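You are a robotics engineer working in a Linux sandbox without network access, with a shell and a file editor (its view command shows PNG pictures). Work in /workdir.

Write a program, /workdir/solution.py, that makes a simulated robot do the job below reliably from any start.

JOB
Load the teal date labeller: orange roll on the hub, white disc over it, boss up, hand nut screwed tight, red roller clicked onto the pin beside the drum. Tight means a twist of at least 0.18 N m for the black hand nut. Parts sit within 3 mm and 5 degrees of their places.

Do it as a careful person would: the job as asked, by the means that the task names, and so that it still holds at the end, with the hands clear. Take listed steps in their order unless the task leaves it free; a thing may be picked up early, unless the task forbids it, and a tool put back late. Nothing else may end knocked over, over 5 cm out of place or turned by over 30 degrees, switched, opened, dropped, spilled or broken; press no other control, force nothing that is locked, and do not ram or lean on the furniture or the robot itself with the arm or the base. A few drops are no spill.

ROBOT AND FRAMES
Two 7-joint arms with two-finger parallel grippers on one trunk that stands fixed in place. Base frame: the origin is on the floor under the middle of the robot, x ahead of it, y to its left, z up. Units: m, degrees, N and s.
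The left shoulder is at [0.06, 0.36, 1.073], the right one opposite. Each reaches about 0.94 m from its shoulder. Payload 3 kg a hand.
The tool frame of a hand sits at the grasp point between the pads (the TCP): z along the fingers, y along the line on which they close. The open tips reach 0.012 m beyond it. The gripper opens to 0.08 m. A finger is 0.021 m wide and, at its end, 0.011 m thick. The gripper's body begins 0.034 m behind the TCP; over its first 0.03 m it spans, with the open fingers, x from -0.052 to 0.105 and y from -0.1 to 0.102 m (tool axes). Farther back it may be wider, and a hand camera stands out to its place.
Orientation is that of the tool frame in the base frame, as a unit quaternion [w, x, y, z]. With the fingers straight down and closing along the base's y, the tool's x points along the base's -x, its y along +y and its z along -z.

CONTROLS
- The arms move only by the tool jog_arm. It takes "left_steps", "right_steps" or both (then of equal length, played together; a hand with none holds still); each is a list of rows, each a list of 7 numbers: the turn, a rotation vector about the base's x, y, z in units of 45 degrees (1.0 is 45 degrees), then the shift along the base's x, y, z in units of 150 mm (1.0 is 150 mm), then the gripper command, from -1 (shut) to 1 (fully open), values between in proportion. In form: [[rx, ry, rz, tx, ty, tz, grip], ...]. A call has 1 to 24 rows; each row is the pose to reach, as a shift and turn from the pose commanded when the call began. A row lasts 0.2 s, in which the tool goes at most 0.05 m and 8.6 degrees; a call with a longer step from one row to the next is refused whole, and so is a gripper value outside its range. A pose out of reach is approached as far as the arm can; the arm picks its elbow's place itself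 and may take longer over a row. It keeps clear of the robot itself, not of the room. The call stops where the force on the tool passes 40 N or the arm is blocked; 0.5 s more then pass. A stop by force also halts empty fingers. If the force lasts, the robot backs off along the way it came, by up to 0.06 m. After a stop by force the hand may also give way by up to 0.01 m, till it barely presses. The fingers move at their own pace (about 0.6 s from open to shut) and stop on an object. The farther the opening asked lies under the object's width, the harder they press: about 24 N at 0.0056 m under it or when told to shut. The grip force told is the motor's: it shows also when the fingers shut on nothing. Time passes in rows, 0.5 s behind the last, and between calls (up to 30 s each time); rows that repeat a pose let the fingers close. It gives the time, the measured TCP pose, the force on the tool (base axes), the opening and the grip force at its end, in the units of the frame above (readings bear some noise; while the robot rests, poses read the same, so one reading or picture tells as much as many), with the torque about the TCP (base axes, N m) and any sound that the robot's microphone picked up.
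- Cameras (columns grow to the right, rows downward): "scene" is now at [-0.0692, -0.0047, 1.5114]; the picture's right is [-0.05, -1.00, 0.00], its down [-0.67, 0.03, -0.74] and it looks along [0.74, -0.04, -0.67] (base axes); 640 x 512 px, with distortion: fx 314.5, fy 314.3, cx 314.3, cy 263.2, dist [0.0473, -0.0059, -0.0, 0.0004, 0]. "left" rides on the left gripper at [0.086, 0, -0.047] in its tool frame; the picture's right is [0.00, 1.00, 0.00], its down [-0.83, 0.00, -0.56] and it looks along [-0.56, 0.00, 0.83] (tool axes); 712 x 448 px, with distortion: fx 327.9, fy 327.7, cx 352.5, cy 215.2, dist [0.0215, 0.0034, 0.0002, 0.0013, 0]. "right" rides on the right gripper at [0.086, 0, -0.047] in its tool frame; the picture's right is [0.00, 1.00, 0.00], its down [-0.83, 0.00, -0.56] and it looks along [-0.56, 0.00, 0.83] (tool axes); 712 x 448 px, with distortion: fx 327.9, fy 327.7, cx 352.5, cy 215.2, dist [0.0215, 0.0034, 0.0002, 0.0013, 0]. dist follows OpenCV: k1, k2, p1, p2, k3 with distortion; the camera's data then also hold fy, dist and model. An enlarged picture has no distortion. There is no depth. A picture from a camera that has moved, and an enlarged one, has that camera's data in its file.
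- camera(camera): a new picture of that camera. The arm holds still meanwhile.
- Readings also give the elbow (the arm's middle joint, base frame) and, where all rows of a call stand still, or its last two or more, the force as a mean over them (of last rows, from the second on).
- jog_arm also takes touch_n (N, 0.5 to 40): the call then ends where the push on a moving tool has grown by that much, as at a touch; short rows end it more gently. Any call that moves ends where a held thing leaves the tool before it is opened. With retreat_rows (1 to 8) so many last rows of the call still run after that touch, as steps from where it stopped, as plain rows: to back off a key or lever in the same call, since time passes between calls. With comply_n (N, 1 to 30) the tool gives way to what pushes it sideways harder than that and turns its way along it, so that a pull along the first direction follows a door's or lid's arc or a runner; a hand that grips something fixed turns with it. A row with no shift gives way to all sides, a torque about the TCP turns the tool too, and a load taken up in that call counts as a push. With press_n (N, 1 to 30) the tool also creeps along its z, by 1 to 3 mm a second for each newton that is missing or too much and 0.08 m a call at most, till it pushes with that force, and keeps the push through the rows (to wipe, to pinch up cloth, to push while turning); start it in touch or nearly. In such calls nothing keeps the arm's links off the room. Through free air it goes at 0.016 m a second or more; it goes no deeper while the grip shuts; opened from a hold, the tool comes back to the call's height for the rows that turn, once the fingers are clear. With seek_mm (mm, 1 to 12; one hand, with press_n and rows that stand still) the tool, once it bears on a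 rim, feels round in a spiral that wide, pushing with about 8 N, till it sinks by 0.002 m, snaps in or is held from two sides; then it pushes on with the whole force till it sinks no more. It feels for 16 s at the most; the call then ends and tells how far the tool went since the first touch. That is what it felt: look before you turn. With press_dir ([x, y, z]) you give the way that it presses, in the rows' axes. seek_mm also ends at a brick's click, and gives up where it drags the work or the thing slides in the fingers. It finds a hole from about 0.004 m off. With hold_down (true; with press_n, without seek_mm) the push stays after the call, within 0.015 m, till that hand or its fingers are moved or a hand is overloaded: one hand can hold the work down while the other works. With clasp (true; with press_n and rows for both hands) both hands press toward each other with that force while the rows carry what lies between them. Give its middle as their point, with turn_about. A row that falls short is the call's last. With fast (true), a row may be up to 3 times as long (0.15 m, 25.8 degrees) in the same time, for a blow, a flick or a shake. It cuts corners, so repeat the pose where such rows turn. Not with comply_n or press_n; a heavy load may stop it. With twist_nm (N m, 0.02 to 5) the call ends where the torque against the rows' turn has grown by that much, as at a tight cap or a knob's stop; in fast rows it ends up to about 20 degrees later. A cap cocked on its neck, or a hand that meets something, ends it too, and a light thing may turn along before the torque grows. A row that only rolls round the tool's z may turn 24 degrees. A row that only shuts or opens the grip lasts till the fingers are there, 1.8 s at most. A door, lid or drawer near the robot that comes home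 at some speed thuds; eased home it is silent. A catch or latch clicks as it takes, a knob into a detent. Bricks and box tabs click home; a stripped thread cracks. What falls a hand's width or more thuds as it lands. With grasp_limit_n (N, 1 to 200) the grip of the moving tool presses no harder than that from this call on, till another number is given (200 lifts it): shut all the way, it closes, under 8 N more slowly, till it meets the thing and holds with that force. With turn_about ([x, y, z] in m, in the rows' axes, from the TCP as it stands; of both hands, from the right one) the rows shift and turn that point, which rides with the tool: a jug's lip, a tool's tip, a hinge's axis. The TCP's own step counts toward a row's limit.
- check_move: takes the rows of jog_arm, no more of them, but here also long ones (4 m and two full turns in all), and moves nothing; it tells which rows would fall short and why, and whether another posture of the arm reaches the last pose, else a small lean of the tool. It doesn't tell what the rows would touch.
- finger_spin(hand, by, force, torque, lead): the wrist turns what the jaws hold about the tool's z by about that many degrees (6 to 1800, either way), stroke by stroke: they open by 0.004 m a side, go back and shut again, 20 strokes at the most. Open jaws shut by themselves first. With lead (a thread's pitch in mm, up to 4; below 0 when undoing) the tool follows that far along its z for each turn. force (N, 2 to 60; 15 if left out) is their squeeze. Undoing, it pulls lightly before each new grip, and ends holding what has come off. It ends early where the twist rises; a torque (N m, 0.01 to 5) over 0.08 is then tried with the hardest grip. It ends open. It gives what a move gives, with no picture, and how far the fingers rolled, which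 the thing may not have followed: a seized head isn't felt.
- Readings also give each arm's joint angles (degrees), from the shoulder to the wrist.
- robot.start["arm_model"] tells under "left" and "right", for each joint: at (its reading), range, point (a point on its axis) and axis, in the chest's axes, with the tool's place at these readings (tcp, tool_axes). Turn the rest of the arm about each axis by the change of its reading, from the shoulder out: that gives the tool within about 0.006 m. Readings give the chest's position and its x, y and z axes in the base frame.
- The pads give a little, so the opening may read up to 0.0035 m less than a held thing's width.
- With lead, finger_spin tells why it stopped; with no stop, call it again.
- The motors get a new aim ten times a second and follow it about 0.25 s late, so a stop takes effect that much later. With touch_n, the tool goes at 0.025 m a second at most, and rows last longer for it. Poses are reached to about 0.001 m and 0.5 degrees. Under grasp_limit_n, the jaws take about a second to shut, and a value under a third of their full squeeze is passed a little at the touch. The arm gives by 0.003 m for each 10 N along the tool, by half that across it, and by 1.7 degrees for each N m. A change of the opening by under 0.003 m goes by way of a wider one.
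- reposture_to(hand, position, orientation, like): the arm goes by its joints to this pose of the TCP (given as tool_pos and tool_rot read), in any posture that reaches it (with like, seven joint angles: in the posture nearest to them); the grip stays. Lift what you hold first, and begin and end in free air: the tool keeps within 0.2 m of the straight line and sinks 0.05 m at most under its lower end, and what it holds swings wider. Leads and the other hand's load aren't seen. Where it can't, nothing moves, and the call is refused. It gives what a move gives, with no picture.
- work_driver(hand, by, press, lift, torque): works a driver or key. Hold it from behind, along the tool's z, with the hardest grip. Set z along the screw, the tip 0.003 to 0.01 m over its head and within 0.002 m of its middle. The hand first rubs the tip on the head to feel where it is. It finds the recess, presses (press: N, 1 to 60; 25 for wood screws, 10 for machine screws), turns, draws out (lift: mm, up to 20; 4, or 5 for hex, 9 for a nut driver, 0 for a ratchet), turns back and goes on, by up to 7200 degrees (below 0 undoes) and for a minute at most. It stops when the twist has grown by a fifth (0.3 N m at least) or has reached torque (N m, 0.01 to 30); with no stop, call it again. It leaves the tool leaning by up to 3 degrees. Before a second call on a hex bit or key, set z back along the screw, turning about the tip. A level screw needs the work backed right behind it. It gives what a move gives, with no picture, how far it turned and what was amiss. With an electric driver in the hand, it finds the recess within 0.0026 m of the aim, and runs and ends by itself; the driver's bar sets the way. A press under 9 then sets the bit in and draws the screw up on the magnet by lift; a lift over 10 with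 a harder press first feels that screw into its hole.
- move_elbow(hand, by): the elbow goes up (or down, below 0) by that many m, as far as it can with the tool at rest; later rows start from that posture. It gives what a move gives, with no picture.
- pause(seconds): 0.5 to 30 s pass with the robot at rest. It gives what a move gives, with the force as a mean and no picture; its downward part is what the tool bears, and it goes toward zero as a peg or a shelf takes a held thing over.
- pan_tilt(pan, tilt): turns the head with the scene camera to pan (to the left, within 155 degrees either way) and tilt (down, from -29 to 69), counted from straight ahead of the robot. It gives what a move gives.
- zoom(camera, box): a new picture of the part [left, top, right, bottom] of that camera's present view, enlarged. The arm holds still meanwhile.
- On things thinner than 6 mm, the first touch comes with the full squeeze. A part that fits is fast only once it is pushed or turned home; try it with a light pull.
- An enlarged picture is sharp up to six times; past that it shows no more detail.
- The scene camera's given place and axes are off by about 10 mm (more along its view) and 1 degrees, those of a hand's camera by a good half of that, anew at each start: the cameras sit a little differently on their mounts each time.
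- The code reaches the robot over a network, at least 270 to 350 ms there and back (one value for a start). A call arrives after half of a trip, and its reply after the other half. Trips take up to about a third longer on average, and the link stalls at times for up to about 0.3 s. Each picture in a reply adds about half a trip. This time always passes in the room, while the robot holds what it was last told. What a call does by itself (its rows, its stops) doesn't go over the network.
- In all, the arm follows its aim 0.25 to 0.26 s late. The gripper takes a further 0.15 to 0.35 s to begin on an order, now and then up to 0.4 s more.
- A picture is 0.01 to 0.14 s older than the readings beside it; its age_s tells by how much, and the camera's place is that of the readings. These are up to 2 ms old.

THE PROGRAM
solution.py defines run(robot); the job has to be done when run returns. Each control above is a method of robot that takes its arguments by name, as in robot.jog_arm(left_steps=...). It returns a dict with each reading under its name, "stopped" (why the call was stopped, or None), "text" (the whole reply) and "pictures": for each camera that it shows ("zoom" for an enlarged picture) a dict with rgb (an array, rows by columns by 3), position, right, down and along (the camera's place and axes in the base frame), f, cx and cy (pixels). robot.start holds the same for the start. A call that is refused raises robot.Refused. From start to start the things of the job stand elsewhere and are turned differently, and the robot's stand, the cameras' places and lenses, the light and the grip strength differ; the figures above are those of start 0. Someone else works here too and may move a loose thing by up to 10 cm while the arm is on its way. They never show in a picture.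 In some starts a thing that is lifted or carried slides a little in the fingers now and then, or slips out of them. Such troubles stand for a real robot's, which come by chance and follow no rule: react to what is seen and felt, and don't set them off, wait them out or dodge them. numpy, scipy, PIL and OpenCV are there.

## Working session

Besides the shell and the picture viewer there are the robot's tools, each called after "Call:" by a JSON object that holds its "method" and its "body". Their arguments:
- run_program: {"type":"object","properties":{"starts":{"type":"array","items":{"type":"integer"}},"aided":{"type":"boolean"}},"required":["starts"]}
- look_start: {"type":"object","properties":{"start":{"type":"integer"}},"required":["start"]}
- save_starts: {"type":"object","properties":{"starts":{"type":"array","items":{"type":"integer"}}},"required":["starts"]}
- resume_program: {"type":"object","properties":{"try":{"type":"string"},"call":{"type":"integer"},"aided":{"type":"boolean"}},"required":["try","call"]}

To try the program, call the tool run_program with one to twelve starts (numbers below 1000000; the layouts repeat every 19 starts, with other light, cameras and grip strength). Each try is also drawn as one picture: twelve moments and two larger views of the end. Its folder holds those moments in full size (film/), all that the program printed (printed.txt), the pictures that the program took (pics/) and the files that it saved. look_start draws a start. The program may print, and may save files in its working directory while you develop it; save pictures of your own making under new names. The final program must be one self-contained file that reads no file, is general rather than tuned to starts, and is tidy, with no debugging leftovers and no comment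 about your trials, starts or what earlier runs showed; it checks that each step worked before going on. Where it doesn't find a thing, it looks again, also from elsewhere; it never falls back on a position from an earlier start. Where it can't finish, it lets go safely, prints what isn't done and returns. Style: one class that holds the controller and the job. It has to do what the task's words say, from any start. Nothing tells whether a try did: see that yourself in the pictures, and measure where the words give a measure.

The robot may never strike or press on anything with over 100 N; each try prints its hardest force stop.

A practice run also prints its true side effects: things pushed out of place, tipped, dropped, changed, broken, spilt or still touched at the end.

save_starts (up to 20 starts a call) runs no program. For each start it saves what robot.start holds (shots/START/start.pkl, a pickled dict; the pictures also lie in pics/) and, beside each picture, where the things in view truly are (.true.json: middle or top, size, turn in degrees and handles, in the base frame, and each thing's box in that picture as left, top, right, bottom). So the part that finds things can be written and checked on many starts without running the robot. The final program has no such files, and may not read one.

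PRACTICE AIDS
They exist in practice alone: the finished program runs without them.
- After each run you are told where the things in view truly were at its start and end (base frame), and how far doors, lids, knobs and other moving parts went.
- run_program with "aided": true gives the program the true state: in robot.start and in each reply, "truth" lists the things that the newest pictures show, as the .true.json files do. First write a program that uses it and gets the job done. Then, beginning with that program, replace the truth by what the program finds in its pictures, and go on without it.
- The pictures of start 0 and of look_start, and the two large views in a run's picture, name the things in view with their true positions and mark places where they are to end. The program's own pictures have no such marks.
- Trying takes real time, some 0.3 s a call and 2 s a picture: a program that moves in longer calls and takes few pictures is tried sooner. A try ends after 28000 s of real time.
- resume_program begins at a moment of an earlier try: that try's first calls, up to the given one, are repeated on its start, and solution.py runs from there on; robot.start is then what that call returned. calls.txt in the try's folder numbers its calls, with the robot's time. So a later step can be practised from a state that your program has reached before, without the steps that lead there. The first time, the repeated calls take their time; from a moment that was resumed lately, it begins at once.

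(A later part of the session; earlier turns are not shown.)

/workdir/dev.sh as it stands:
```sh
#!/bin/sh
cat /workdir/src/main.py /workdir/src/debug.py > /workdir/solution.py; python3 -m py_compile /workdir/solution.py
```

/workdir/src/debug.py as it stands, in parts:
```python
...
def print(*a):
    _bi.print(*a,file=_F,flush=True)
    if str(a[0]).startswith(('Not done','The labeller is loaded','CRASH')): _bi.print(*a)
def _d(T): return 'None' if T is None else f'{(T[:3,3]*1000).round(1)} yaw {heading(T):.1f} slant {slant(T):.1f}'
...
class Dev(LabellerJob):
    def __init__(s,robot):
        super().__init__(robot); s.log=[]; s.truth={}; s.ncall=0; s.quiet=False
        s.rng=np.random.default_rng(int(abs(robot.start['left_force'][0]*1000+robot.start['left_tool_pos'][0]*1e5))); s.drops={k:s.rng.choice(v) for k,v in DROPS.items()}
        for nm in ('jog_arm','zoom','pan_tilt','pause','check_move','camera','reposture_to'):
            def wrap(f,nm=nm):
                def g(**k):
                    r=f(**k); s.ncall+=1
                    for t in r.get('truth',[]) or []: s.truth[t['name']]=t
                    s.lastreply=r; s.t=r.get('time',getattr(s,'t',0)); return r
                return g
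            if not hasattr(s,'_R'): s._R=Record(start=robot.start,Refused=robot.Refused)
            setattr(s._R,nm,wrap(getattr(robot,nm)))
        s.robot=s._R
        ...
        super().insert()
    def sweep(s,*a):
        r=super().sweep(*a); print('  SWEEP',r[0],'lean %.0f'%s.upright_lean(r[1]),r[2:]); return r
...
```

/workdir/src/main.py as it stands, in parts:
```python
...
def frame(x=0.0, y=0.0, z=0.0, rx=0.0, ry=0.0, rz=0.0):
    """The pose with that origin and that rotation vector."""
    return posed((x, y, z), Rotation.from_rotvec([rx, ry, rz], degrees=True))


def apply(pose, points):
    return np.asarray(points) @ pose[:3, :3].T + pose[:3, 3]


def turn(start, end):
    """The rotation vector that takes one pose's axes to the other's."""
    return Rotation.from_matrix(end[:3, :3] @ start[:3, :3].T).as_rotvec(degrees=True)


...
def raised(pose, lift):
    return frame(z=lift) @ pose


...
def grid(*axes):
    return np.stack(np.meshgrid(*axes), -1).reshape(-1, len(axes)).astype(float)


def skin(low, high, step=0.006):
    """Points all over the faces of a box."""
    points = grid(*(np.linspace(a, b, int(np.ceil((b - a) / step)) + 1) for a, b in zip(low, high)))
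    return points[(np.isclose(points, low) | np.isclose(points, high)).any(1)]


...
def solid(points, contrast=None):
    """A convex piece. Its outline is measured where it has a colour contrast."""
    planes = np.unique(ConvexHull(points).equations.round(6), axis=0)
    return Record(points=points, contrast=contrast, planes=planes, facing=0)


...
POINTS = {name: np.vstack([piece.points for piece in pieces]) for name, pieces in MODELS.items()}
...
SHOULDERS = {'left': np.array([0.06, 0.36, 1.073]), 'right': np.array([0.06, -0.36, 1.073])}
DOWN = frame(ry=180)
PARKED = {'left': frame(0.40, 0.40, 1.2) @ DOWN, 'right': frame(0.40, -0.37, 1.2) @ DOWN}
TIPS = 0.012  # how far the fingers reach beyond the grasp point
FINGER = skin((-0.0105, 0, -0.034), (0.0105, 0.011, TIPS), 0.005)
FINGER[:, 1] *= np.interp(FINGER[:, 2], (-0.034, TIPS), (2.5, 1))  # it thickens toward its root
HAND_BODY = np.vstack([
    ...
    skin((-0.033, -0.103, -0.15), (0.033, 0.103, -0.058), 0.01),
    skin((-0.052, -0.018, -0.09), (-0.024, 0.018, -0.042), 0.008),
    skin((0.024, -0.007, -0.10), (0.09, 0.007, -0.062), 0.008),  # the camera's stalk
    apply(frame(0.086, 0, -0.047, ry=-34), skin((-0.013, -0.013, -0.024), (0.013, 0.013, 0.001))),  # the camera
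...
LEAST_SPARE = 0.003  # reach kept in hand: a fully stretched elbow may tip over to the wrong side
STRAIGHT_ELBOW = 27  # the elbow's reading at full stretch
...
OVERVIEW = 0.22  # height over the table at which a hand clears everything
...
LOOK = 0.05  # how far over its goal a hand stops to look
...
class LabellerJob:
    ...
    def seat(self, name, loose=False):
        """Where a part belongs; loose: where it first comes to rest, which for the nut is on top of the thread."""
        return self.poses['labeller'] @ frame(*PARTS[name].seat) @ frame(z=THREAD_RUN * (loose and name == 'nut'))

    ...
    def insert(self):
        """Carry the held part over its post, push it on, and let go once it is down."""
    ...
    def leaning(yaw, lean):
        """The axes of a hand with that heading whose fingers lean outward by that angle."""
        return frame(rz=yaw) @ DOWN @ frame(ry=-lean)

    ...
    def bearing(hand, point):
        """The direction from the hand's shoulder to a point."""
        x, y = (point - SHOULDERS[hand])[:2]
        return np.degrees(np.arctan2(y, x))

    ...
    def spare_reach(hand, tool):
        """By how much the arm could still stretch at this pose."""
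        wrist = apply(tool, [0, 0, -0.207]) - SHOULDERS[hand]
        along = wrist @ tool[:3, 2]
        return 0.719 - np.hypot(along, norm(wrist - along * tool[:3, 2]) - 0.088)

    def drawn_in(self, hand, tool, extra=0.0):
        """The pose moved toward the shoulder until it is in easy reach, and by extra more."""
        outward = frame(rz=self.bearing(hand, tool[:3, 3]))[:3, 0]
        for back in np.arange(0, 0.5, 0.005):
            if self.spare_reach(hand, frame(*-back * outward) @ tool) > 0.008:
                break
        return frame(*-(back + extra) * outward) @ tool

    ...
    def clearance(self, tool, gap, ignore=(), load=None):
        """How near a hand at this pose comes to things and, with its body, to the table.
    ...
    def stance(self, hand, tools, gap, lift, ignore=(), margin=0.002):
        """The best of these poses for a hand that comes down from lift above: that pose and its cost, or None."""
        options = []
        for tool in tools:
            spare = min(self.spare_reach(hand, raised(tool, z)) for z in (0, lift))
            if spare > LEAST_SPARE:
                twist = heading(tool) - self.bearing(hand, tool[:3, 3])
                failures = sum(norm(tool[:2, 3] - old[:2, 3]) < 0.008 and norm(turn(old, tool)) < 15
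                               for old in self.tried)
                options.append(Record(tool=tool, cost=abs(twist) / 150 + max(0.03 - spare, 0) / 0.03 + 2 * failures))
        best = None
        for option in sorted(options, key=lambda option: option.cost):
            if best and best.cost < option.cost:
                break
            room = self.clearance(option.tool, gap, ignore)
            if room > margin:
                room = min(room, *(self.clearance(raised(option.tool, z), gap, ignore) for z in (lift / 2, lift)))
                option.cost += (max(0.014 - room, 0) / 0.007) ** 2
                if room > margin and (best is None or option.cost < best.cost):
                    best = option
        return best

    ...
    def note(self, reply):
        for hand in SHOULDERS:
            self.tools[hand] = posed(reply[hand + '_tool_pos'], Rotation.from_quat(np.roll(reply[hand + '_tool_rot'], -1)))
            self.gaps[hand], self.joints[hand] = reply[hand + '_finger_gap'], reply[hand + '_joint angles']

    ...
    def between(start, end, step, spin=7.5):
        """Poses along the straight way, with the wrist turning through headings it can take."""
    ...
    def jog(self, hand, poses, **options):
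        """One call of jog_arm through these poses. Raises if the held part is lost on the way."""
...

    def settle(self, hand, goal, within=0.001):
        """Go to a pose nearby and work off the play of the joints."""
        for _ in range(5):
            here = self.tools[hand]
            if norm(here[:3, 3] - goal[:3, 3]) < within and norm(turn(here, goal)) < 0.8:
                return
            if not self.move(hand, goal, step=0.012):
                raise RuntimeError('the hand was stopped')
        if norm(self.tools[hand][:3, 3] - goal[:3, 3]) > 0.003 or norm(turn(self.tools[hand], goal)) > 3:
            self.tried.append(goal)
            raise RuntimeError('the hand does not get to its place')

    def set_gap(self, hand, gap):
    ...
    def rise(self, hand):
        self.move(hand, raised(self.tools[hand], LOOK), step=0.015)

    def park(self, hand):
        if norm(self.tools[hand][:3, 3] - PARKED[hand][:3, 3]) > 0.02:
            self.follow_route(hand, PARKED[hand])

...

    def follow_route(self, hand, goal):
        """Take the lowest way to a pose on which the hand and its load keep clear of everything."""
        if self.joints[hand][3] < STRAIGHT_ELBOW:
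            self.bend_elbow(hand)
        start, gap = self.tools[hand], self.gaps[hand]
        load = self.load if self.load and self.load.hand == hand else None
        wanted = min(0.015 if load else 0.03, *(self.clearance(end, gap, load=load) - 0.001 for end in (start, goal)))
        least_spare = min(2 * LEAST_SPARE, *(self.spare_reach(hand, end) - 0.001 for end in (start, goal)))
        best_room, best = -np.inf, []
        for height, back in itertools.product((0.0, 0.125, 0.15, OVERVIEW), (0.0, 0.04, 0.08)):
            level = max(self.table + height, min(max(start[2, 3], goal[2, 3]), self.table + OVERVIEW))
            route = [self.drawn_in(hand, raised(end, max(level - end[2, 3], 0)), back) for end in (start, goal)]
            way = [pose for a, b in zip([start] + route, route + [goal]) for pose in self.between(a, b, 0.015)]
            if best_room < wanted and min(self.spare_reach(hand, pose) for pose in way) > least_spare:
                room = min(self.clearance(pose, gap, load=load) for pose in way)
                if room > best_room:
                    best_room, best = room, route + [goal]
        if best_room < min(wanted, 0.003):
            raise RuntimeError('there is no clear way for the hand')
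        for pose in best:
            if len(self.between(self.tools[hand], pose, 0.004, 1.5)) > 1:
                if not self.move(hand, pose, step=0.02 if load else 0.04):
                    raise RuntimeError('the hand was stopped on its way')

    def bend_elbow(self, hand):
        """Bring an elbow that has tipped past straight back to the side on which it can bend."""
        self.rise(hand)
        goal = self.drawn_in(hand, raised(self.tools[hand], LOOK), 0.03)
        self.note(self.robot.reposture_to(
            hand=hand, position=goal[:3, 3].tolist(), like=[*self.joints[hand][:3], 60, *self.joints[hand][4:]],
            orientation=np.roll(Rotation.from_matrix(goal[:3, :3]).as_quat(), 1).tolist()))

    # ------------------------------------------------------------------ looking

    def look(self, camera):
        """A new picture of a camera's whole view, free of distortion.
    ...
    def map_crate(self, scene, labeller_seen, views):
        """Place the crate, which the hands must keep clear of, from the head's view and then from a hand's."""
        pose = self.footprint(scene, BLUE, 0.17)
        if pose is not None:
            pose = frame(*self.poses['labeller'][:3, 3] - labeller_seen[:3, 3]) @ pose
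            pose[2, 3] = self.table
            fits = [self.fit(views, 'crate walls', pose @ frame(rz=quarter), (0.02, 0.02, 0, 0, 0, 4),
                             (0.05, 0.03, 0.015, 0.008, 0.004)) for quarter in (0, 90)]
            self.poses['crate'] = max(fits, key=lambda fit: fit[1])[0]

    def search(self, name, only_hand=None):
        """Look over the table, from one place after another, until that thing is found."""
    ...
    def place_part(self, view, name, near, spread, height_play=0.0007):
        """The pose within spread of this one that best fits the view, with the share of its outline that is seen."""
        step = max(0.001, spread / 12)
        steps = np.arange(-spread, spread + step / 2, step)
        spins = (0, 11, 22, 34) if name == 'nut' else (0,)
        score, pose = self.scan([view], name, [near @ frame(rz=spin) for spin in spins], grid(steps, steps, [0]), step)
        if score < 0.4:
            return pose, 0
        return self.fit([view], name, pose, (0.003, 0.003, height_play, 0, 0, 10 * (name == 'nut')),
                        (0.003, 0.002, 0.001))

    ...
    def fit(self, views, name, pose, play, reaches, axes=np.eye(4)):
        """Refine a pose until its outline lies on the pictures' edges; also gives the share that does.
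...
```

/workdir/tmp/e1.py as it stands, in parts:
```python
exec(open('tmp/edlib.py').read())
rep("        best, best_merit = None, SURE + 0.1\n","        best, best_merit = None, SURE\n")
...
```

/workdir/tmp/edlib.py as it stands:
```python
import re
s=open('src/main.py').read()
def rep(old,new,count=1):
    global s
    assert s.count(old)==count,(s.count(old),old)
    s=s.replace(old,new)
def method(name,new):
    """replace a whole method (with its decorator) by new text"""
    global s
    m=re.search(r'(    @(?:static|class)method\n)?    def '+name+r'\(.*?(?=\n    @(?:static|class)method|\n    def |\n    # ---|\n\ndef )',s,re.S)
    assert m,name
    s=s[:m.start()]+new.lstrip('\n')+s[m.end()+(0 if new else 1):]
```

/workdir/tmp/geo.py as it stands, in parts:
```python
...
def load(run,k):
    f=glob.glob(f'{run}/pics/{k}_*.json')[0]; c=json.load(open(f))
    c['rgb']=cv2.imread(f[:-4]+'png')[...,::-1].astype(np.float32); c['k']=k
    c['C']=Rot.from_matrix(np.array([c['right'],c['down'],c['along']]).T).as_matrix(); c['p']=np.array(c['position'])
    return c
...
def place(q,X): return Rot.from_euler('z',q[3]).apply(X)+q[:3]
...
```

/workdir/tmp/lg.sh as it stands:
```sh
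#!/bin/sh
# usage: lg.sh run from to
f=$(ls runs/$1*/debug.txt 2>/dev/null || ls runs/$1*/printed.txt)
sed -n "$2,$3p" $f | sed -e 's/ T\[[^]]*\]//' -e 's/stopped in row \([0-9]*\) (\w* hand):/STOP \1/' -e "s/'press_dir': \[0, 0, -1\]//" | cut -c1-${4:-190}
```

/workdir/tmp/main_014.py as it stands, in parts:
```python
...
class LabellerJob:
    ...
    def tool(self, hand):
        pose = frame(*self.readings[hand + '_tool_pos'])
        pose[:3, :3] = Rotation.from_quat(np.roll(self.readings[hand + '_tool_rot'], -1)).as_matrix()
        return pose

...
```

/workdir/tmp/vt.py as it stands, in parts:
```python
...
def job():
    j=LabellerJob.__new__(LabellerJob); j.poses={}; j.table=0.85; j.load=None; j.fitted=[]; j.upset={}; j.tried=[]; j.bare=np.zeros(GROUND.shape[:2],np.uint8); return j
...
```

```bash
cd /workdir && grep -c "would meet the other" runs/025_start2/debug.txt; grep -l "out of reach" runs/02[1-5]*/debug.txt | while read f; do echo $f $(grep -c "out of reach" $f); done; python3 - <<'E'
import cv2,numpy as np,pickle
ims=[cv2.resize(cv2.imread(f'shots/{i}/pics/000_scene.png'),(480,384)) for i in (1,5,7,10,11,15)]
cv2.imwrite('tmp/m.png',np.vstack([np.hstack(ims[:3]),np.hstack(ims[3:])]))
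for i in range(19):
    s=pickle.load(open(f'shots/{i}/start.pkl','rb')); print(i,s['left_tool_pos'],s['right_tool_pos'],s['head pan, tilt'])
E
```

```text
530
runs/021_start49/debug.txt 12
runs/025_start1/debug.txt 146
runs/025_start2/debug.txt 530
runs/025_start8/debug.txt 1061
0 [0.4944, 0.1954, 1.1759] [0.5662, -0.2772, 1.1371] [-2.9, 41.9]
1 [0.5438, 0.1413, 1.1297] [0.4986, -0.263, 1.0992] [-3.3, 43.6]
2 [0.4842, 0.2578, 1.1512] [0.5321, -0.1389, 1.1125] [1.1, 42.3]
3 [0.5492, 0.2349, 1.1065] [0.5681, -0.2119, 1.0956] [7.6, 40.8]
4 [0.5082, 0.2753, 1.1078] [0.5351, -0.1729, 1.1525] [-1.7, 44.2]
5 [0.565, 0.1573, 1.1471] [0.5306, -0.2771, 1.1447] [-4.8, 39.0]
6 [0.5893, 0.2476, 1.1409] [0.4817, -0.2964, 1.1753] [3.4, 42.8]
7 [0.5468, 0.261, 1.1225] [0.608, -0.1969, 1.1302] [7.1, 43.3]
8 [0.5122, 0.2206, 1.1746] [0.5278, -0.2984, 1.1591] [-2.9, 41.0]
9 [0.5066, 0.241, 1.1755] [0.6389, -0.2131, 1.1056] [7.7, 42.0]
10 [0.5125, 0.1041, 1.1418] [0.574, -0.3601, 1.1927] [-0.7, 45.7]
11 [0.5105, 0.2249, 1.1665] [0.6091, -0.1935, 1.1651] [3.4, 40.0]
12 [0.5857, 0.326, 1.1329] [0.5815, -0.1394, 1.1294] [7.2, 38.9]
13 [0.6407, 0.1937, 1.1131] [0.4953, -0.2615, 1.1899] [1.8, 41.6]
14 [0.5313, 0.2059, 1.1979] [0.4983, -0.2756, 1.1203] [0.7, 43.1]
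15 [0.5713, 0.0881, 1.1996] [0.5491, -0.3261, 1.1794] [-3.4, 45.4]
16 [0.6306, 0.2964, 1.1887] [0.5307, -0.1248, 1.1961] [7.7, 41.1]
17 [0.5261, 0.2055, 1.1016] [0.6307, -0.2278, 1.1519] [3.9, 39.8]
18 [0.5784, 0.2251, 1.1458] [0.5613, -0.2929, 1.1411] [9.5, 28.5]
```

View /workdir/tmp/m.png

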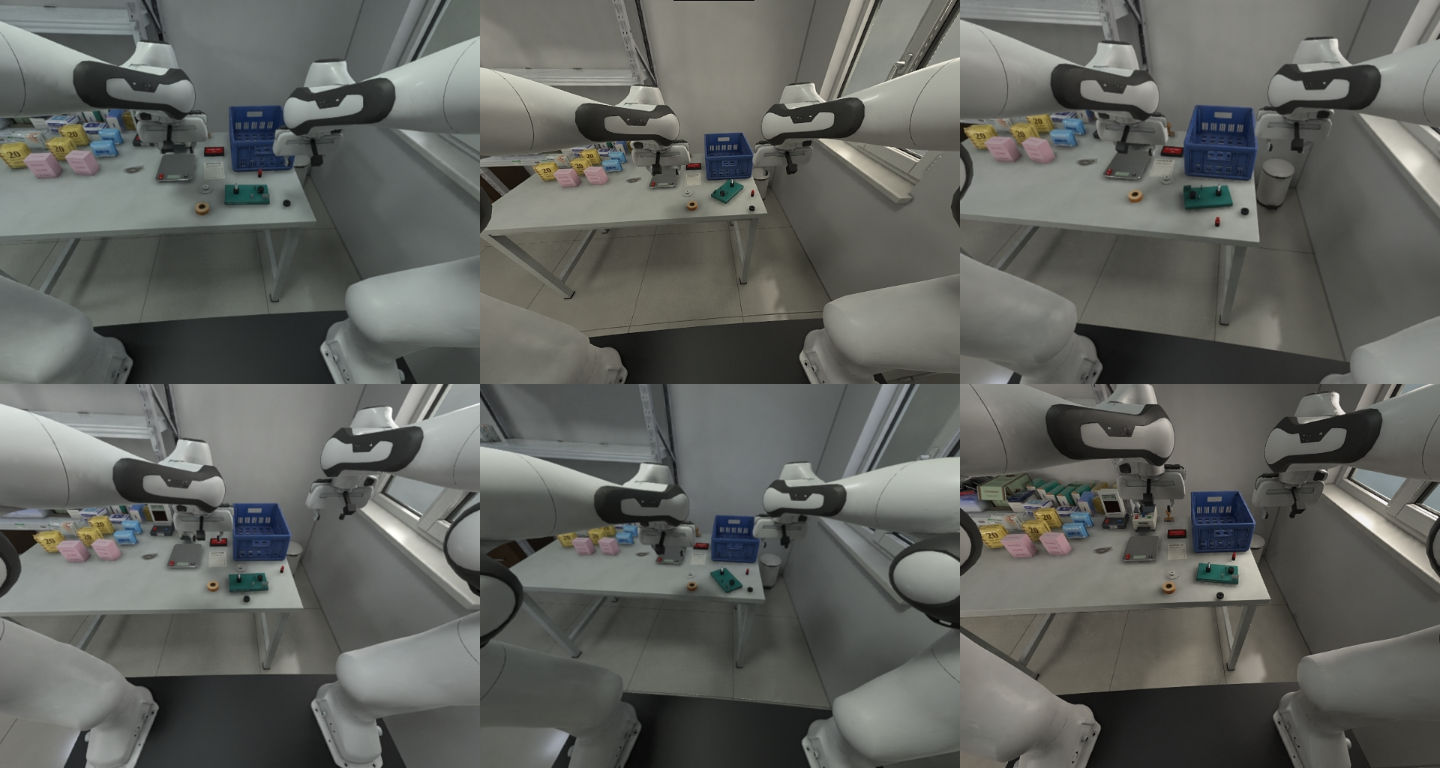

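```bash
cd /workdir && f() { tmp/lg.sh $1 $2 $3 400 | grep -v -e "follow_lab" -e "find roller" | sed -e "s/{'[a-z]* hand out of reach, approached as far as the arm can'/OOR/" -e 's/ F\[[^]]*\]//' -e 's/  */ /g' | cut -c1-${4:-175}; }; f 025_start3 214 222; f 025_start3 243 251; f 025_start3 272 282; echo; n=$(grep -n "stopped on its way" runs/025_start7/debug.txt | head -1 | cut -d: -f1); f 025_start7 $((n-22)) $((n+3)) 220
```

```text
 c127 t235.8 r n12 at [ 651.7 6.1 1068.9] yaw 42 err [-2.3 -0.1 -1.6] 0.3 gap 0.0526 0.0 
 c128 t237.4 r n4 at [654.8 5.5 940.9] yaw 42 err [ 0.8 -0.7 0.9] 0.3 gap 0.0526 0.0 
 LOOK 35 c129 right pick
 fit nut [place_part] [654.4 5.9 874.5] yaw 31.8 slant 0.1 share 0.78 moved [ 0.4 0.7 -0.5] truth [0.652, 0.005, 0.882] yaw 170.0 tilt 0 [0.874, 0.891]
 c130 t239.3 r n3 at [655. 6.7 907.6] yaw 41 err [0.6 0.8 0.1] 0.4 gap 0.0526 0.0 
 c131 t240.9 r n1 {'touch_n': 4} at [654.3 4.2 889.9] yaw 42 err [-0.1 -1.7 0.4] 0.2 gap 0.0526 0.1 
 LOOK 36 c132 right pick
 c133 t243.0 r n4 at [654.7 4.8 939.4] yaw 42 err [-0. 0.6 -1. ] 0.1 gap 0.0526 0.0 
Trying to put the nut on the stud: the nut is no longer where it was.
 c146 t279.9 r n4 at [654.2 5.1 941.7] yaw 62 err [ 0.2 -0.9 2.1] 0.2 gap 0.0526 0.1 
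 LOOK 40 c147 right pick
 fit nut [place_part] [654. 6. 874.4] yaw 35.4 slant 0.1 share 0.76 moved [-0. 0. -0.1] truth [0.652, 0.005, 0.882] yaw 170.0 tilt 0 [0.874, 0.891]
 c148 t281.8 r n3 at [653.9 9. 906.4] yaw 61 err [-0.1 3. -1.1] 0.3 gap 0.0526 0.0 
 c149 t283.0 r n1 at [654.1 5.3 907.6] yaw 62 err [ 0.1 -0.7 0.1] 0.3 gap 0.0526 0.0 
 c150 t284.5 r n1 {'touch_n': 4} at [654.1 5.6 889.6] yaw 61 err [ 0.1 -0.4 0.1] 0.3 gap 0.0526 0.1 
 LOOK 41 c151 right pick
 c152 t286.6 r n4 at [653.2 6.1 939.2] yaw 61 err [-1.1 1. -1.1] 0.1 gap 0.0526 0.0 
Trying to put the nut on the stud: the nut is no longer where it was.
 LOOK 45 c165 left pick
 fit nut [place_part] [654. 5.6 874.3] yaw -9.9 slant 0.1 share 0.76 moved [-0.1 -0.3 -0.2] truth [0.652, 0.005, 0.882] yaw 170.0 tilt 0 [0.874, 0.891]
 c166 t323.4 l n3 at [651.7 4. 908.2] yaw -110 err [-2.3 -1.6 0.8] 0.5 gap 0.053 0.0 
 c167 t324.4 l n1 at [654.5 5.6 907.1] yaw -111 err [ 0.5 -0. -0.3] 0.3 gap 0.053 0.0 
 c168 t325.9 l n1 {'touch_n': 4} at [652.9 5.8 889.8] yaw -111 err [-1.1 0.2 0.4] 0.3 gap 0.053 0.1 
 LOOK 46 c169 left pick
 fit nut [place_part] [653.6 4.7 874.4] yaw -10.6 slant 0.1 share 0.84 moved [-0.4 0.1 0.1] truth [0.652, 0.005, 0.882] yaw 170.0 tilt 0 [0.874, 0.891]
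 c170 t327.4 l n1 at [652.6 2.8 888.3] yaw -111 err [-1. -1.9 -1.1] 0.4 gap 0.053 0.0 
 c171 t328.4 l n1 at [654.1 4.4 889.8] yaw -110 err [ 0.5 -0.3 0.4] 0.7 gap 0.053 0.1 
 c172 t330.0 l n2 at [653.8 4.4 889.7] yaw -110 err [-0.3 0. -0.1] 0.1 gap 0.0306 21.2 
 c173 t331.0 l n1 at [653.4 5.5 892.5] yaw -111 err [-0.2 0.8 0.1] 0.3 gap 0.0306 20.8 

 fit roll [measure_load] [580.9 35.7 873.2] yaw -28.4 slant 2.2 share 0.91 moved [ 0.7 -0.2 -1.6] truth [0.581, 0.037, 0.885] yaw 24.0 tilt 0 [0.874, 0.896]
 LOAD roll change [-0.7 0.2 1.6] [ 0.1 2. -0. ] now [-1. -0.8 21.3]
 fit roll [measure_load] [581. 35.7 872.7] yaw -28.4 slant 2.9 share 0.91 moved [ 0.1 -0.1 -0.5] truth [0.581, 0.037, 0.885] yaw 24.0 tilt 0 [0.874, 0.896]
 c69 t138.0 l n2 at [580.4 37.3 894.2] yaw -32 err [-0.1 0.2 -0.3] 0.1 gap 0.0663 0.1 
 c70 t139.7 l n4 at [580.1 37.1 939.7] yaw -32 err [-0.3 -0.2 -4.5] 0.3 gap 0.0663 0.1 
 LOOK 20 c71 left insert
 fit roll [place_part] [580. 36.2 874.5] yaw -28.4 slant 2.9 share 0.86 moved [-1. 0.5 1.8] truth [0.581, 0.037, 0.885] yaw 24.0 tilt 0 [0.874, 0.896]
Done: put the roll on the hub.
 c72 t141.9 l n2 at [580. 37. 939.4] yaw -32 err [ 0.1 0.1 -0. ] 0.1 gap 0.0801 0.1 
 c73 t143.6 l n4 at [ 579.6 37.8 1070.2] yaw -32 err [-0.4 0.8 -0.1] 0.1 gap 0.0801 0.1 
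 c74 t145.3 l n4 at [ 542.8 191.4 1070.7] yaw -19 err [-0.9 -0.8 0.4] 0.2 gap 0.0801 0.1 
 LOOK 21 c75 left look_from_above
 find disc [745.5 227.3 850.3] yaw -0.0 slant 0.0 truth [0.744, 0.229, 0.858] yaw -142.0 tilt 1 [0.85, 0.867]
 find nut [ 581.5 -111.5 850.3] yaw 32.3 slant 0.0 truth [0.582, -0.111, 0.858] yaw -107.0 tilt 0 [0.85, 0.867]
 PLAN disc left lean 0 yaw -11 direct cost 0.3 0.1s
 c76 t148.5 l n2 at [ 543.1 191.6 1070.5] yaw -19 err [ 0.1 -0.3 0.1] 0.1 gap 0.0472 0.1 
 c77 t151.4 l n6 at [ 746.3 228.1 1070.2] yaw -11 err [ 0.8 0.8 -0.1] 0.4 gap 0.0472 0.1 
 c78 t153.3 l n4 at [745.6 227.2 942.6] yaw -11 err [ 0.1 -0.1 24.3] 0.5 gap 0.0472 0.0 STOP 4 the force on the tool passed its limit a {'stops so far': '1, the hardest at 40 N'}
Trying to put the disc over the roll: the hand was stopped on its way.
 c79 t155.8 l n2 at [747.3 226.2 943.1] yaw -11 err [ 1.7 -1. 0.5] 0.1 gap 0.0804 0.0 {'stops so far': '1, the hardest at 40 N'}
 c80 t157.5 l n4 at [ 745.1 225.8 1069.8] yaw -11 err [-2.2 -0.4 -0.5] 0.0 gap 0.0804 0.0 {'stops so far': '1, the hardest at 40 N'}
 c81 t159.8 l n6 at [ 545.1 193.1 1070.7] yaw -19 err [1.6 0.5 0.4] 0.4 gap 0.0804 0.1 {'stops so far': '1, the hardest at 40 N'}
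```

```bash
cd /workdir && grep -h "crate walls" runs/025_start7/debug.txt | cut -c1-200; sed -n 1,40p runs/025_start7/debug.txt | grep -e fit -e Trying | cut -c1-190; python3 - <<'E'
import re,glob,numpy as np
CR={0:[1.025,-0.095],1:[0.975,-0.195],2:[1.025,-0.045],3:[1.075,-0.045],4:[1.025,-0.095],5:[1.125,-0.145],6:[1.025,-0.145],7:[0.975,0.005],8:[1.075,-0.045],9:[1.075,0.005],10:[0.925,-0.145],11:[1.125,-0.045],12:[1.075,0.005],13:[1.025,-0.095],14:[1.025,-0.095],15:[0.975,-0.195],16:[1.075,-0.045],17:[1.076,-0.045],18:[1.125,-0.095]}
for f in sorted(glob.glob('runs/0[12]*/debug.txt')):
    n=int(re.search(r'start(\d+)',f).group(1)); L=[l for l in open(f) if 'crate walls' in l][-2:]
    if not L: continue
    R=[]
    for l in L:
        m=re.search(r'\] \[(.*?)\] yaw (\S+) slant \S+ share (\S+) moved \[(.*?)\]',l); R.append((float(m.group(3)),np.array(m.group(1).split(),float),float(m.group(2)),np.array(m.group(4).split(),float)))
    s,p,y,mv=max(R,key=lambda r:r[0]); e=p[:2]-np.array(CR[n%19])*1000
    if abs(e).max()>6 or s<0.5 or abs((y+90)%180-90)>3: print(f[5:-10],s,e.round(0),y,mv[:2])
E
```

```text
  fit crate walls [map_crate] [974.4   2.3 850.2] yaw 179.9 slant 0.0 share 0.84 moved [24.   1.6  0. ] truth [0.975, 0.005, 0.935] yaw 0.0 tilt 0 [0.85, 1.02]
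  fit crate walls [map_crate] [935.5 -36.2 850.2] yaw -90.0 slant 0.0 share 0.88 moved [-15.  -36.9   0. ] truth [0.975, 0.005, 0.935] yaw 0.0 tilt 0 [0.85, 1.02]
  fit labeller [calibrate] [641.2  37.  850.2] yaw 103.0 slant 0.0 share 0.92 moved [ 0.  -2.8  0.2] truth [0.641, 0.039, 0.887] yaw 103.0 tilt 0 [0.85, 0.924]
  fit crate walls [map_crate] [974.4   2.3 850.2] yaw 179.9 slant 0.0 share 0.84 moved [24.   1.6  0. ] truth [0.975, 0.005, 0.935] yaw 0.0 tilt 0 [0.85, 1.02]
  fit crate walls [map_crate] [935.5 -36.2 850.2] yaw -90.0 slant 0.0 share 0.88 moved [-15.  -36.9   0. ] truth [0.975, 0.005, 0.935] yaw 0.0 tilt 0 [0.85, 1.02]
  fit labeller [follow_labeller] [641.   37.3 850.2] yaw 102.9 slant 0.0 share 0.00 moved [-0.2  0.2  0. ] truth [0.568, 0.08, 0.887] yaw 106.0 tilt 0 [0.85, 0.924]
  fit labeller [follow_labeller] [568.6  79.1 850.2] yaw 105.5 slant 0.0 share 0.93 moved [ 0.  -0.1  0. ] truth [0.568, 0.08, 0.887] yaw 106.0 tilt 0 [0.85, 0.924]
017_start3 0.42 [-0.  4.] 0.7 [-0.8  1.4]
018_start15 0.49 [-2. -0.] -179.9 [-11.6   7.2]
018_start17 0.33 [ -3. -12.] 177.6 [12.1 -7.5]
018_start23 0.52 [-1.  7.] 0.3 [7.9 5. ]
018_start30 0.57 [-2. -8.] -179.9 [7.  1.2]
021_start36 0.68 [ 1. -6.] -0.8 [26.4 -9.8]
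024_start7 0.89 [-40. -42.] 89.8 [-13.1 -38.4]
025_start7 0.88 [-40. -41.] -90.0 [-15.  -36.9]
```

```bash
cd /workdir && export OMP_NUM_THREADS=1; python3 - <<'E'
import re,glob,numpy as np
n90=0;N=0;mvs=[]
for f in sorted(glob.glob('runs/0[12]*/debug.txt')):
    L=[l for l in open(f) if 'crate walls' in l][-2:]
    if len(L)<2: continue
    R=[]
    for l in L:
        m=re.search(r'\] \[(.*?)\] yaw (\S+) slant \S+ share (\S+) moved \[(.*?)\]',l); R.append((float(m.group(3)),float(m.group(2)),np.array(m.group(4).split(),float)))
    N+=1; ok=abs((R[0][1]+90)%180-90)<10
    if not ok: print(f,R)
    else: mvs.append((R[0][0],R[1][0],*R[0][2][:2]))
print(N); print(np.array(mvs).round(2).min(0),np.array(mvs).round(2).max(0))
E
cat > tmp/hull.py <<'E'
import sys,glob,re; sys.path.insert(0,'tmp')
from pl import *
body=np.vstack([grid([-0.02,0.02],[-0.1,0.1],[-0.034]),grid([-0.03,0.03],[-0.1,0.1],[-0.06,-0.1])])
bump=grid([-0.052],[-0.018,0.018],[-0.09,-0.042]); cam=apply(frame(0.086, 0, -0.047, ry=-34), grid([-0.013,0.013],[-0.013,0.013],[-0.024,0]))
H={'box':solid(grid([-0.032,0.032],[-0.102,0.102],[-0.034,-0.1])),'bump':solid(np.vstack([body,bump])),'cam':solid(np.vstack([body,cam]))}
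def dense(name):
    if name=='crate': return skin((-0.2,-0.15,0.15),(0.2,0.15,0.17),0.004)
    return POINTS[name]
res={k:[] for k in H}
for f in sorted(glob.glob('runs/*/log.pkl')):
    try: log=pickle.load(open(f,'rb'))
    except Exception: continue
    if not isinstance(log,list) or not log or not isinstance(log[0],dict) or 'fitted' not in log[0]: continue
    n=int(re.search(r'start(\d+)',f).group(1))
    for i,e in enumerate(log):
        if e['cam']=='scene' or e['who'] not in('pick','insert'): continue
        P=dict(e['poses']); P['crate']=frame(*CR[n%19],0.85)
        for name,p in P.items():
            q=apply(inv(e['tool'])@p,dense(name))
            for k,h in H.items():
                d=(h.planes[:,:3]@q.T+h.planes[:,3:]).max(0); m=d.argmin()
                if d[m]<0.004: res[k].append((round(d[m]*1000,1),f[5:-8],i,name,(q[m]*1000).round(0).tolist()))
for k in H: print(k,*sorted(res[k])[:6],sep='\n  ')
E
python3 tmp/hull.py; ls runs/*/log.pkl | tr '\n' ' '
```

```text
44
[  0.33   0.06 -40.   -12.2 ] [ 0.88  0.89 39.8  11.  ]
box
  (np.float64(2.9), '013_start0', 15, 'labeller', [2.0, -1.0, -31.0])
  (np.float64(2.9), '013_start4', 15, 'labeller', [2.0, -2.0, -31.0])
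  (np.float64(3.4), '012_start2', 17, 'labeller', [3.0, -1.0, -31.0])
  (np.float64(3.5), '012_start0', 15, 'labeller', [2.0, 2.0, -31.0])
bump
  (np.float64(2.9), '013_start0', 15, 'labeller', [2.0, -1.0, -31.0])
  (np.float64(2.9), '013_start4', 15, 'labeller', [2.0, -2.0, -31.0])
  (np.float64(3.4), '012_start2', 17, 'labeller', [3.0, -1.0, -31.0])
  (np.float64(3.5), '012_start0', 15, 'labeller', [2.0, 2.0, -31.0])
cam
  (np.float64(2.9), '013_start0', 15, 'labeller', [2.0, -1.0, -31.0])
  (np.float64(2.9), '013_start4', 15, 'labeller', [2.0, -2.0, -31.0])
  (np.float64(3.4), '012_start2', 17, 'labeller', [3.0, -1.0, -31.0])
  (np.float64(3.5), '012_start0', 15, 'labeller', [2.0, 2.0, -31.0])
  (np.float64(3.7), '014_start5', 15, 'labeller', [47.0, -43.0, -32.0])
runs/003_start0/log.pkl runs/004_start0/log.pkl runs/005_start0/log.pkl runs/006_start0/log.pkl runs/007_start0/log.pkl runs/008_start0/log.pkl runs/008_start11/log.pkl runs/008_start14/log.pkl runs/008_start3/log.pkl runs/009_start0/log.pkl runs/011_start0/log.pkl runs/011_start2/log.pkl runs/012_start0/log.pkl runs/012_start2/log.pkl runs/013_start0/log.pkl runs/013_start4/log.pkl runs/014_start0/log.pkl runs/014_start1/log.pkl runs/014_start10/log.pkl runs/014_start11/log.pkl runs/014_start2/log.pkl runs/014_start3/log.pkl runs/014_start4/log.pkl runs/014_start5/log.pkl runs/014_start7/log.pkl runs/014_start8/log.pkl runs/014_start9/log.pkl runs/017_start6/log.pkl runs/018_start29/log.pkl 
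```

```bash
cd /workdir && export OMP_NUM_THREADS=1; cat > tmp/hull2.py <<'E'
import sys,glob,re; sys.path.insert(0,'tmp')
from pl import *
body=np.vstack([grid([-0.02,0.02],[-0.1,0.1],[-0.034]),grid([-0.03,0.03],[-0.1,0.1],[-0.06,-0.1])])
bump=grid([-0.052],[-0.018,0.018],[-0.09,-0.042]); cam=apply(frame(0.086, 0, -0.047, ry=-34), grid([-0.013,0.013],[-0.013,0.013],[-0.024,0]))
H={'box':solid(grid([-0.032,0.032],[-0.102,0.102],[-0.034,-0.1])),'bump':solid(np.vstack([body,bump])),'cam':solid(np.vstack([body,cam])),'wide':solid(grid([-0.052,0.0],[-0.102,0.102],[-0.05,-0.1]))}
CP=skin((-0.2,-0.15,0.15),(0.2,0.15,0.17),0.004)
res={k:[] for k in H}
for f in sorted(glob.glob('runs/0[12]*/debug.txt')):
    n=int(re.search(r'start(\d+)',f).group(1)); j=job(); lean=None; done=[]
    for k,l in enumerate(open(f)):
        m=re.search(r'fit labeller \[\w+\] \[(.*?)\] yaw (\S+) slant \S+ share (\S+)',l)
        if m and float(m.group(3))>0.6: j.poses['labeller']=frame(*np.array(m.group(1).split(),float)/1000,rz=float(m.group(2)))
        m=re.search(r'PLAN (\w+) (\w+) lean (\S+) yaw (\S+)',l)
        if m: lean=float(m.group(3)); part=m.group(1); low=False
        m=re.search(r'Done: put the (\w+)',l)
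        if m: done.append(m.group(1))
        m=re.search(r"c\d+ t\S+ \w n\d+ \{'touch_n': 4\} at \[(.*?)\] yaw (\S+)",l)
        if m and lean is not None:
            T=frame(*np.array(m.group(1).split(),float)/1000)@j.leaning(float(m.group(2)),lean); lean=None
            P={'labeller':j.poses['labeller'],'crate':frame(*CR[n%19],0.85),**{d:j.seat(d) for d in done}}
            for name,p in P.items():
                for z in np.arange(0,0.13,0.005):
                  q=apply(inv(raised(T,z))@p,CP if name=='crate' else POINTS[name])
                  for kk,h in H.items():
                    d=(h.planes[:,:3]@q.T+h.planes[:,3:]).max(0); mm=d.argmin()
                    if d[mm]<0.005: res[kk].append((float(round(d[mm]*1000,1)),f[5:-10],part,name,(q[mm]*1000).round(0).tolist(),'STOP' if 'stopped' in l else ''))
for k in H:
    seen=set(); print(k)
    for r in sorted(res[k]):
        if r[1:4] not in seen and len(seen)<8: seen.add(r[1:4]); print('  ',r)
E
python3 tmp/hull2.py
```

```text
box
   (-0.8, '024_start8', 'roller', 'labeller', [-31.0, -86.0, -35.0], 'STOP')
   (-0.6, '024_start0', 'nut', 'disc', [-31.0, 85.0, -35.0], '')
   (0.1, '024_start8', 'nut', 'labeller', [29.0, 68.0, -34.0], 'STOP')
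   (0.5, '024_start9', 'nut', 'labeller', [33.0, -89.0, -47.0], 'STOP')
   (0.8, '021_start29', 'disc', 'crate', [-33.0, -102.0, -34.0], '')
   (1.2, '021_start6', 'roller', 'crate', [-33.0, -103.0, -33.0], '')
   (1.8, '024_start8', 'roller', 'disc', [-34.0, -104.0, -77.0], 'STOP')
   (2.7, '021_start6', 'nut', 'disc', [-35.0, -79.0, -32.0], '')
bump
   (3.1, '024_start0', 'nut', 'disc', [-33.0, 73.0, -35.0], '')
   (3.2, '024_start8', 'nut', 'labeller', [-37.0, 48.0, -35.0], '')
   (3.3, '024_start1', 'nut', 'labeller', [-37.0, 63.0, -35.0], '')
   (3.8, '024_start8', 'roller', 'labeller', [-31.0, -83.0, -35.0], 'STOP')
   (4.2, '021_start6', 'nut', 'disc', [-37.0, -67.0, -36.0], '')
   (4.4, '024_start7', 'disc', 'crate', [-44.0, -65.0, -96.0], '')
   (4.4, '024_start8', 'roller', 'disc', [-33.0, -104.0, -78.0], 'STOP')
   (4.5, '021_start20', 'roller', 'crate', [-56.0, -17.0, -40.0], '')
cam
   (-14.6, '024_start8', 'roller', 'disc', [73.0, 27.0, -54.0], '')
   (-10.2, '024_start8', 'nut', 'labeller', [51.0, 55.0, -47.0], 'STOP')
   (-9.8, '024_start8', 'roller', 'roll', [76.0, 29.0, -50.0], '')
   (-9.3, '025_start8', 'nut', 'labeller', [75.0, 4.0, -47.0], '')
   (-6.2, '025_start7', 'nut', 'labeller', [76.0, 35.0, -50.0], '')
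   (-5.3, '024_start8', 'roller', 'nut', [80.0, 38.0, -70.0], '')
   (-4.9, '024_start9', 'nut', 'labeller', [35.0, -84.0, -52.0], '')
   (-2.4, '021_start29', 'disc', 'roll', [84.0, 30.0, -48.0], '')
wide
   (-9.2, '021_start29', 'disc', 'crate', [-43.0, -91.0, -59.0], '')
   (-9.2, '021_start6', 'roller', 'crate', [-43.0, -91.0, -60.0], '')
   (-8.1, '024_start7', 'disc', 'crate', [-44.0, -65.0, -91.0], '')
   (-6.8, '021_start22', 'roller', 'crate', [-45.0, 70.0, -57.0], '')
   (-5.6, '025_start3', 'roller', 'crate', [-46.0, 67.0, -56.0], '')
   (-4.9, '024_start8', 'roller', 'disc', [-46.0, -97.0, -91.0], 'STOP')
   (-2.2, '024_start8', 'disc', 'crate', [-50.0, 87.0, -96.0], '')
   (-1.9, '024_start8', 'roller', 'roll', [-49.0, -100.0, -88.0], 'STOP')
```

```bash
cd /workdir && cat > tmp/e.py <<'E'
exec(open('tmp/edlib.py').read())
rep('''    skin((-0.052, -0.018, -0.09), (-0.024, 0.018, -0.042), 0.008),
''','''    [(np.interp(abs(y), (0.018, 0.103), (-0.052, -0.033)), y, z)  # the bulge on the far side
     for y, z in grid(np.linspace(-0.1, 0.1, 26), np.linspace(-0.1, -0.044, 8))],
''')
rep("PARKED = {'left': frame(0.40, 0.40, 1.2) @ DOWN,","PARKED = {'left': frame(0.35, 0.56, 1.2) @ DOWN,")
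rep('''TIPS = 0.012  # how far the fingers reach beyond the grasp point
''','''TIPS = 0.012  # how far the fingers reach beyond the grasp point
WRIST = (0, 0, -0.207)  # where the tool's axis passes the wrist's joints
''')
rep("wrist = apply(tool, [0, 0, -0.207]) - SHOULDERS[hand]","wrist = apply(tool, WRIST) - SHOULDERS[hand]")
rep('''    def drawn_in(self, hand''','''    def is_awkward(self, hand, tool):
        """Whether at this pose the wrist is nearly straight, or close to the other hand's parking place."""
        outward = frame(rz=self.bearing(hand, tool[:3, 3]))[:3, 0]
        return tool[:3, 2] @ outward > 0.5 or any(
            norm(apply(tool, WRIST)[:2] - PARKED[other][:2, 3]) < 0.24 for other in PARKED if other != hand)

    def drawn_in(self, hand''')
rep("            if spare > LEAST_SPARE:\n","            if spare > LEAST_SPARE and not self.is_awkward(hand, tool):\n")
method('move','''
    def is_at(self, hand, goal, within=0.012, angle=6):
        return norm(self.tools[hand][:3, 3] - goal[:3, 3]) < within and norm(turn(self.tools[hand], goal)) < angle

    def move(self, hand, goal, step=0.04, spin=7.5, **options):
        """Go straight toward a pose, as far as the arm can; False if the hand was stopped on the way."""
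        while True:
            poses = self.between(self.tools[hand], goal, step, spin)
            if self.jog(hand, poses[:22], **options)['stopped']:
                return False
            if len(poses) <= 22 or not self.is_at(hand, poses[21], min(0.012, 10 * step)):
                return True
''')
method('settle','''
    def settle(self, hand, goal, within=0.001):
        """Go to a pose nearby and work off the play of the joints."""
        for _ in range(5):
            if self.is_at(hand, goal, within, 0.8):
                return
            if not self.move(hand, goal, step=0.012):
                raise RuntimeError('the hand was stopped')
        if not self.is_at(hand, goal, 0.003, 3):
            self.tried.append(goal)
            raise RuntimeError('the hand does not get to its place')
''')
method('follow_route','''
    def follow_route(self, hand, goal):
        """Go to a pose by a clear way, feeling along where that is narrow."""
        if self.joints[hand][3] < STRAIGHT_ELBOW:
            self.unwind(hand)
        load = self.load if self.load and self.load.hand == hand else None
        corners, room = self.route(hand, goal, load)
        care = {'touch_n': 8} if room < 0.006 else {}
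        for pose in corners:
            if not self.is_at(hand, pose, 0.004, 1.5) and not self.move(hand, pose, 0.02 if load else 0.04, **care):
                self.tried.append(goal)
                raise RuntimeError('the hand was stopped on its way')
            if not self.is_at(hand, pose):
                self.tried.append(goal)
                self.unwind(hand)
                raise RuntimeError('the arm cannot follow its way')

    def route(self, hand, goal, load):
        """The corners of the lowest way on which a hand and its load keep clear of everything, and the room left."""
        start, gap = self.tools[hand], self.gaps[hand]
        wanted = min(0.015 if load else 0.03, *(self.clearance(end, gap, load=load) - 0.001 for end in (start, goal)))
        least_spare = min(2 * LEAST_SPARE, *(self.spare_reach(hand, end) - 0.001 for end in (start, goal)))
        best, best_room = [], -np.inf
        for height, back in itertools.product((0.0, 0.125, 0.15, OVERVIEW), (0.0, 0.04, 0.08)):
            level = max(self.table + height, min(max(start[2, 3], goal[2, 3]), self.table + OVERVIEW))
            corners = [self.drawn_in(hand, raised(end, max(level - end[2, 3], 0)), back) for end in (start, goal)]
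            way = [pose for a, b in zip([start] + corners, corners + [goal]) for pose in self.between(a, b, 0.015)]
            if best_room < wanted and min(self.spare_reach(hand, pose) for pose in way) > least_spare:
                room = min(self.clearance(pose, gap, load=load) for pose in way)
                if room > best_room:
                    best, best_room = corners + [goal], room
        if best_room < min(wanted, 0.003):
            raise RuntimeError('there is no clear way for the hand')
        return best, best_room
''')
method('bend_elbow','''
    def unwind(self, hand):
        """Bring an arm back to its usual posture when a joint is at its end or the elbow has tipped past straight."""
        for _ in range(2):
            self.rise(hand)
        x, y, z = self.tools[hand][:3, 3]
        if z > self.table + 2 * LOOK:
            goal = self.drawn_in(hand, frame(x, y, self.table + OVERVIEW + LOOK) @ DOWN, 0.03)
            self.note(self.robot.reposture_to(hand=hand, position=goal[:3, 3].tolist(), orientation=[0, 0, 1, 0],
                                              like=self.robot.start[hand + '_joint angles']))
''')
rep('''            fits = [self.fit(views, 'crate walls', pose @ frame(rz=quarter), (0.02, 0.02, 0, 0, 0, 4),
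                             (0.05, 0.03, 0.015, 0.008, 0.004)) for quarter in (0, 90)]
            self.poses['crate'] = max(fits, key=lambda fit: fit[1])[0]
''','''            self.poses['crate'] = self.fit(views, 'crate walls', pose, (0.02, 0.02, 0, 0, 0, 4),
                                           (0.05, 0.03, 0.015, 0.008, 0.004))[0]
''')
rep("        if score < 0.4:\n","        if score < 0.3:\n")
open('src/main.py','w').write(s)
E
python3 tmp/e.py; grep -n "between(self.tools\[hand\], pose, 0.004" src/main.py; export OMP_NUM_THREADS=1; time python3 tmp/pl.py 0 19
```

```text
1 1 None ['roller:r L21 x10 c5.2'] 15.3s
3 3 None ['roller:l L14 x10 c3.6'] 8.7s
5 5 None ['roll:r L7 x3 c2.2', 'disc:l L0 x-0 c5.2 RELAY', 'disc:r L7 x2 c0.8', 'nut:r L7 x2 c0.7'] 5.2s
6 6 None ['roller:r L7 x5 c3.4'] 19.1s
9 9 None ['roller:r L7 x5 c1.1'] 10.6s
10 10 None ['disc:r L0 x-5 c2.7'] 18.1s
11 11 None ['roll:l L7 x3 c2.2'] 9.2s
13 13 None ['roller:r L21 x10 c4.2'] 15.7s
15 15 None ['roller:r L7 x5 c1.3'] 14.6s
17 17 None ['disc:l L7 x2 c1.7'] 7.1s
18 18 None ['disc:l L7 x2 c0.7', 'roller:r L7 x5 c1.3'] 8.2s
real	3m40.169s
user	3m30.514s
sys	0m3.520s
```

```bash
cd /workdir && sed -i 's/not self.is_at(hand, poses\[21\], min(0.012, 10 \* step))/not self.is_at(hand, poses[21])/' src/main.py && sed -i "s/^DROPS=.*/DROPS={'nut':['way','way','tip','flip'],'roller':['way','tip'],'roll':['way',''],'disc':['way','']}/; s/s.drops={k:s.rng.choice(v) for k,v in DROPS.items()}/s.drops={k:m for k,m in ((k,s.rng.choice(v)) for k,v in DROPS.items()) if m}/" src/debug.py && python3 - <<'E'
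s=open('src/debug.py').read()
s=s.replace("    def sweep(s,*a):","""    def unwind(s,h):
        print('UNWIND',h,_d(s.tools[h]),s.joints[h]); super().unwind(h); print('UNWOUND',h,_d(s.tools[h]),s.joints[h])
    def route(s,h,goal,load):
        r=super().route(h,goal,load)
        if r[1]<0.006: print('  NARROW',round(r[1]*1000,1))
        return r
    def sweep(s,*a):""")
open('src/debug.py','w').write(s)
E
./dev.sh; cp src/main.py src/main_v5.py
```

```text
(no output)
```

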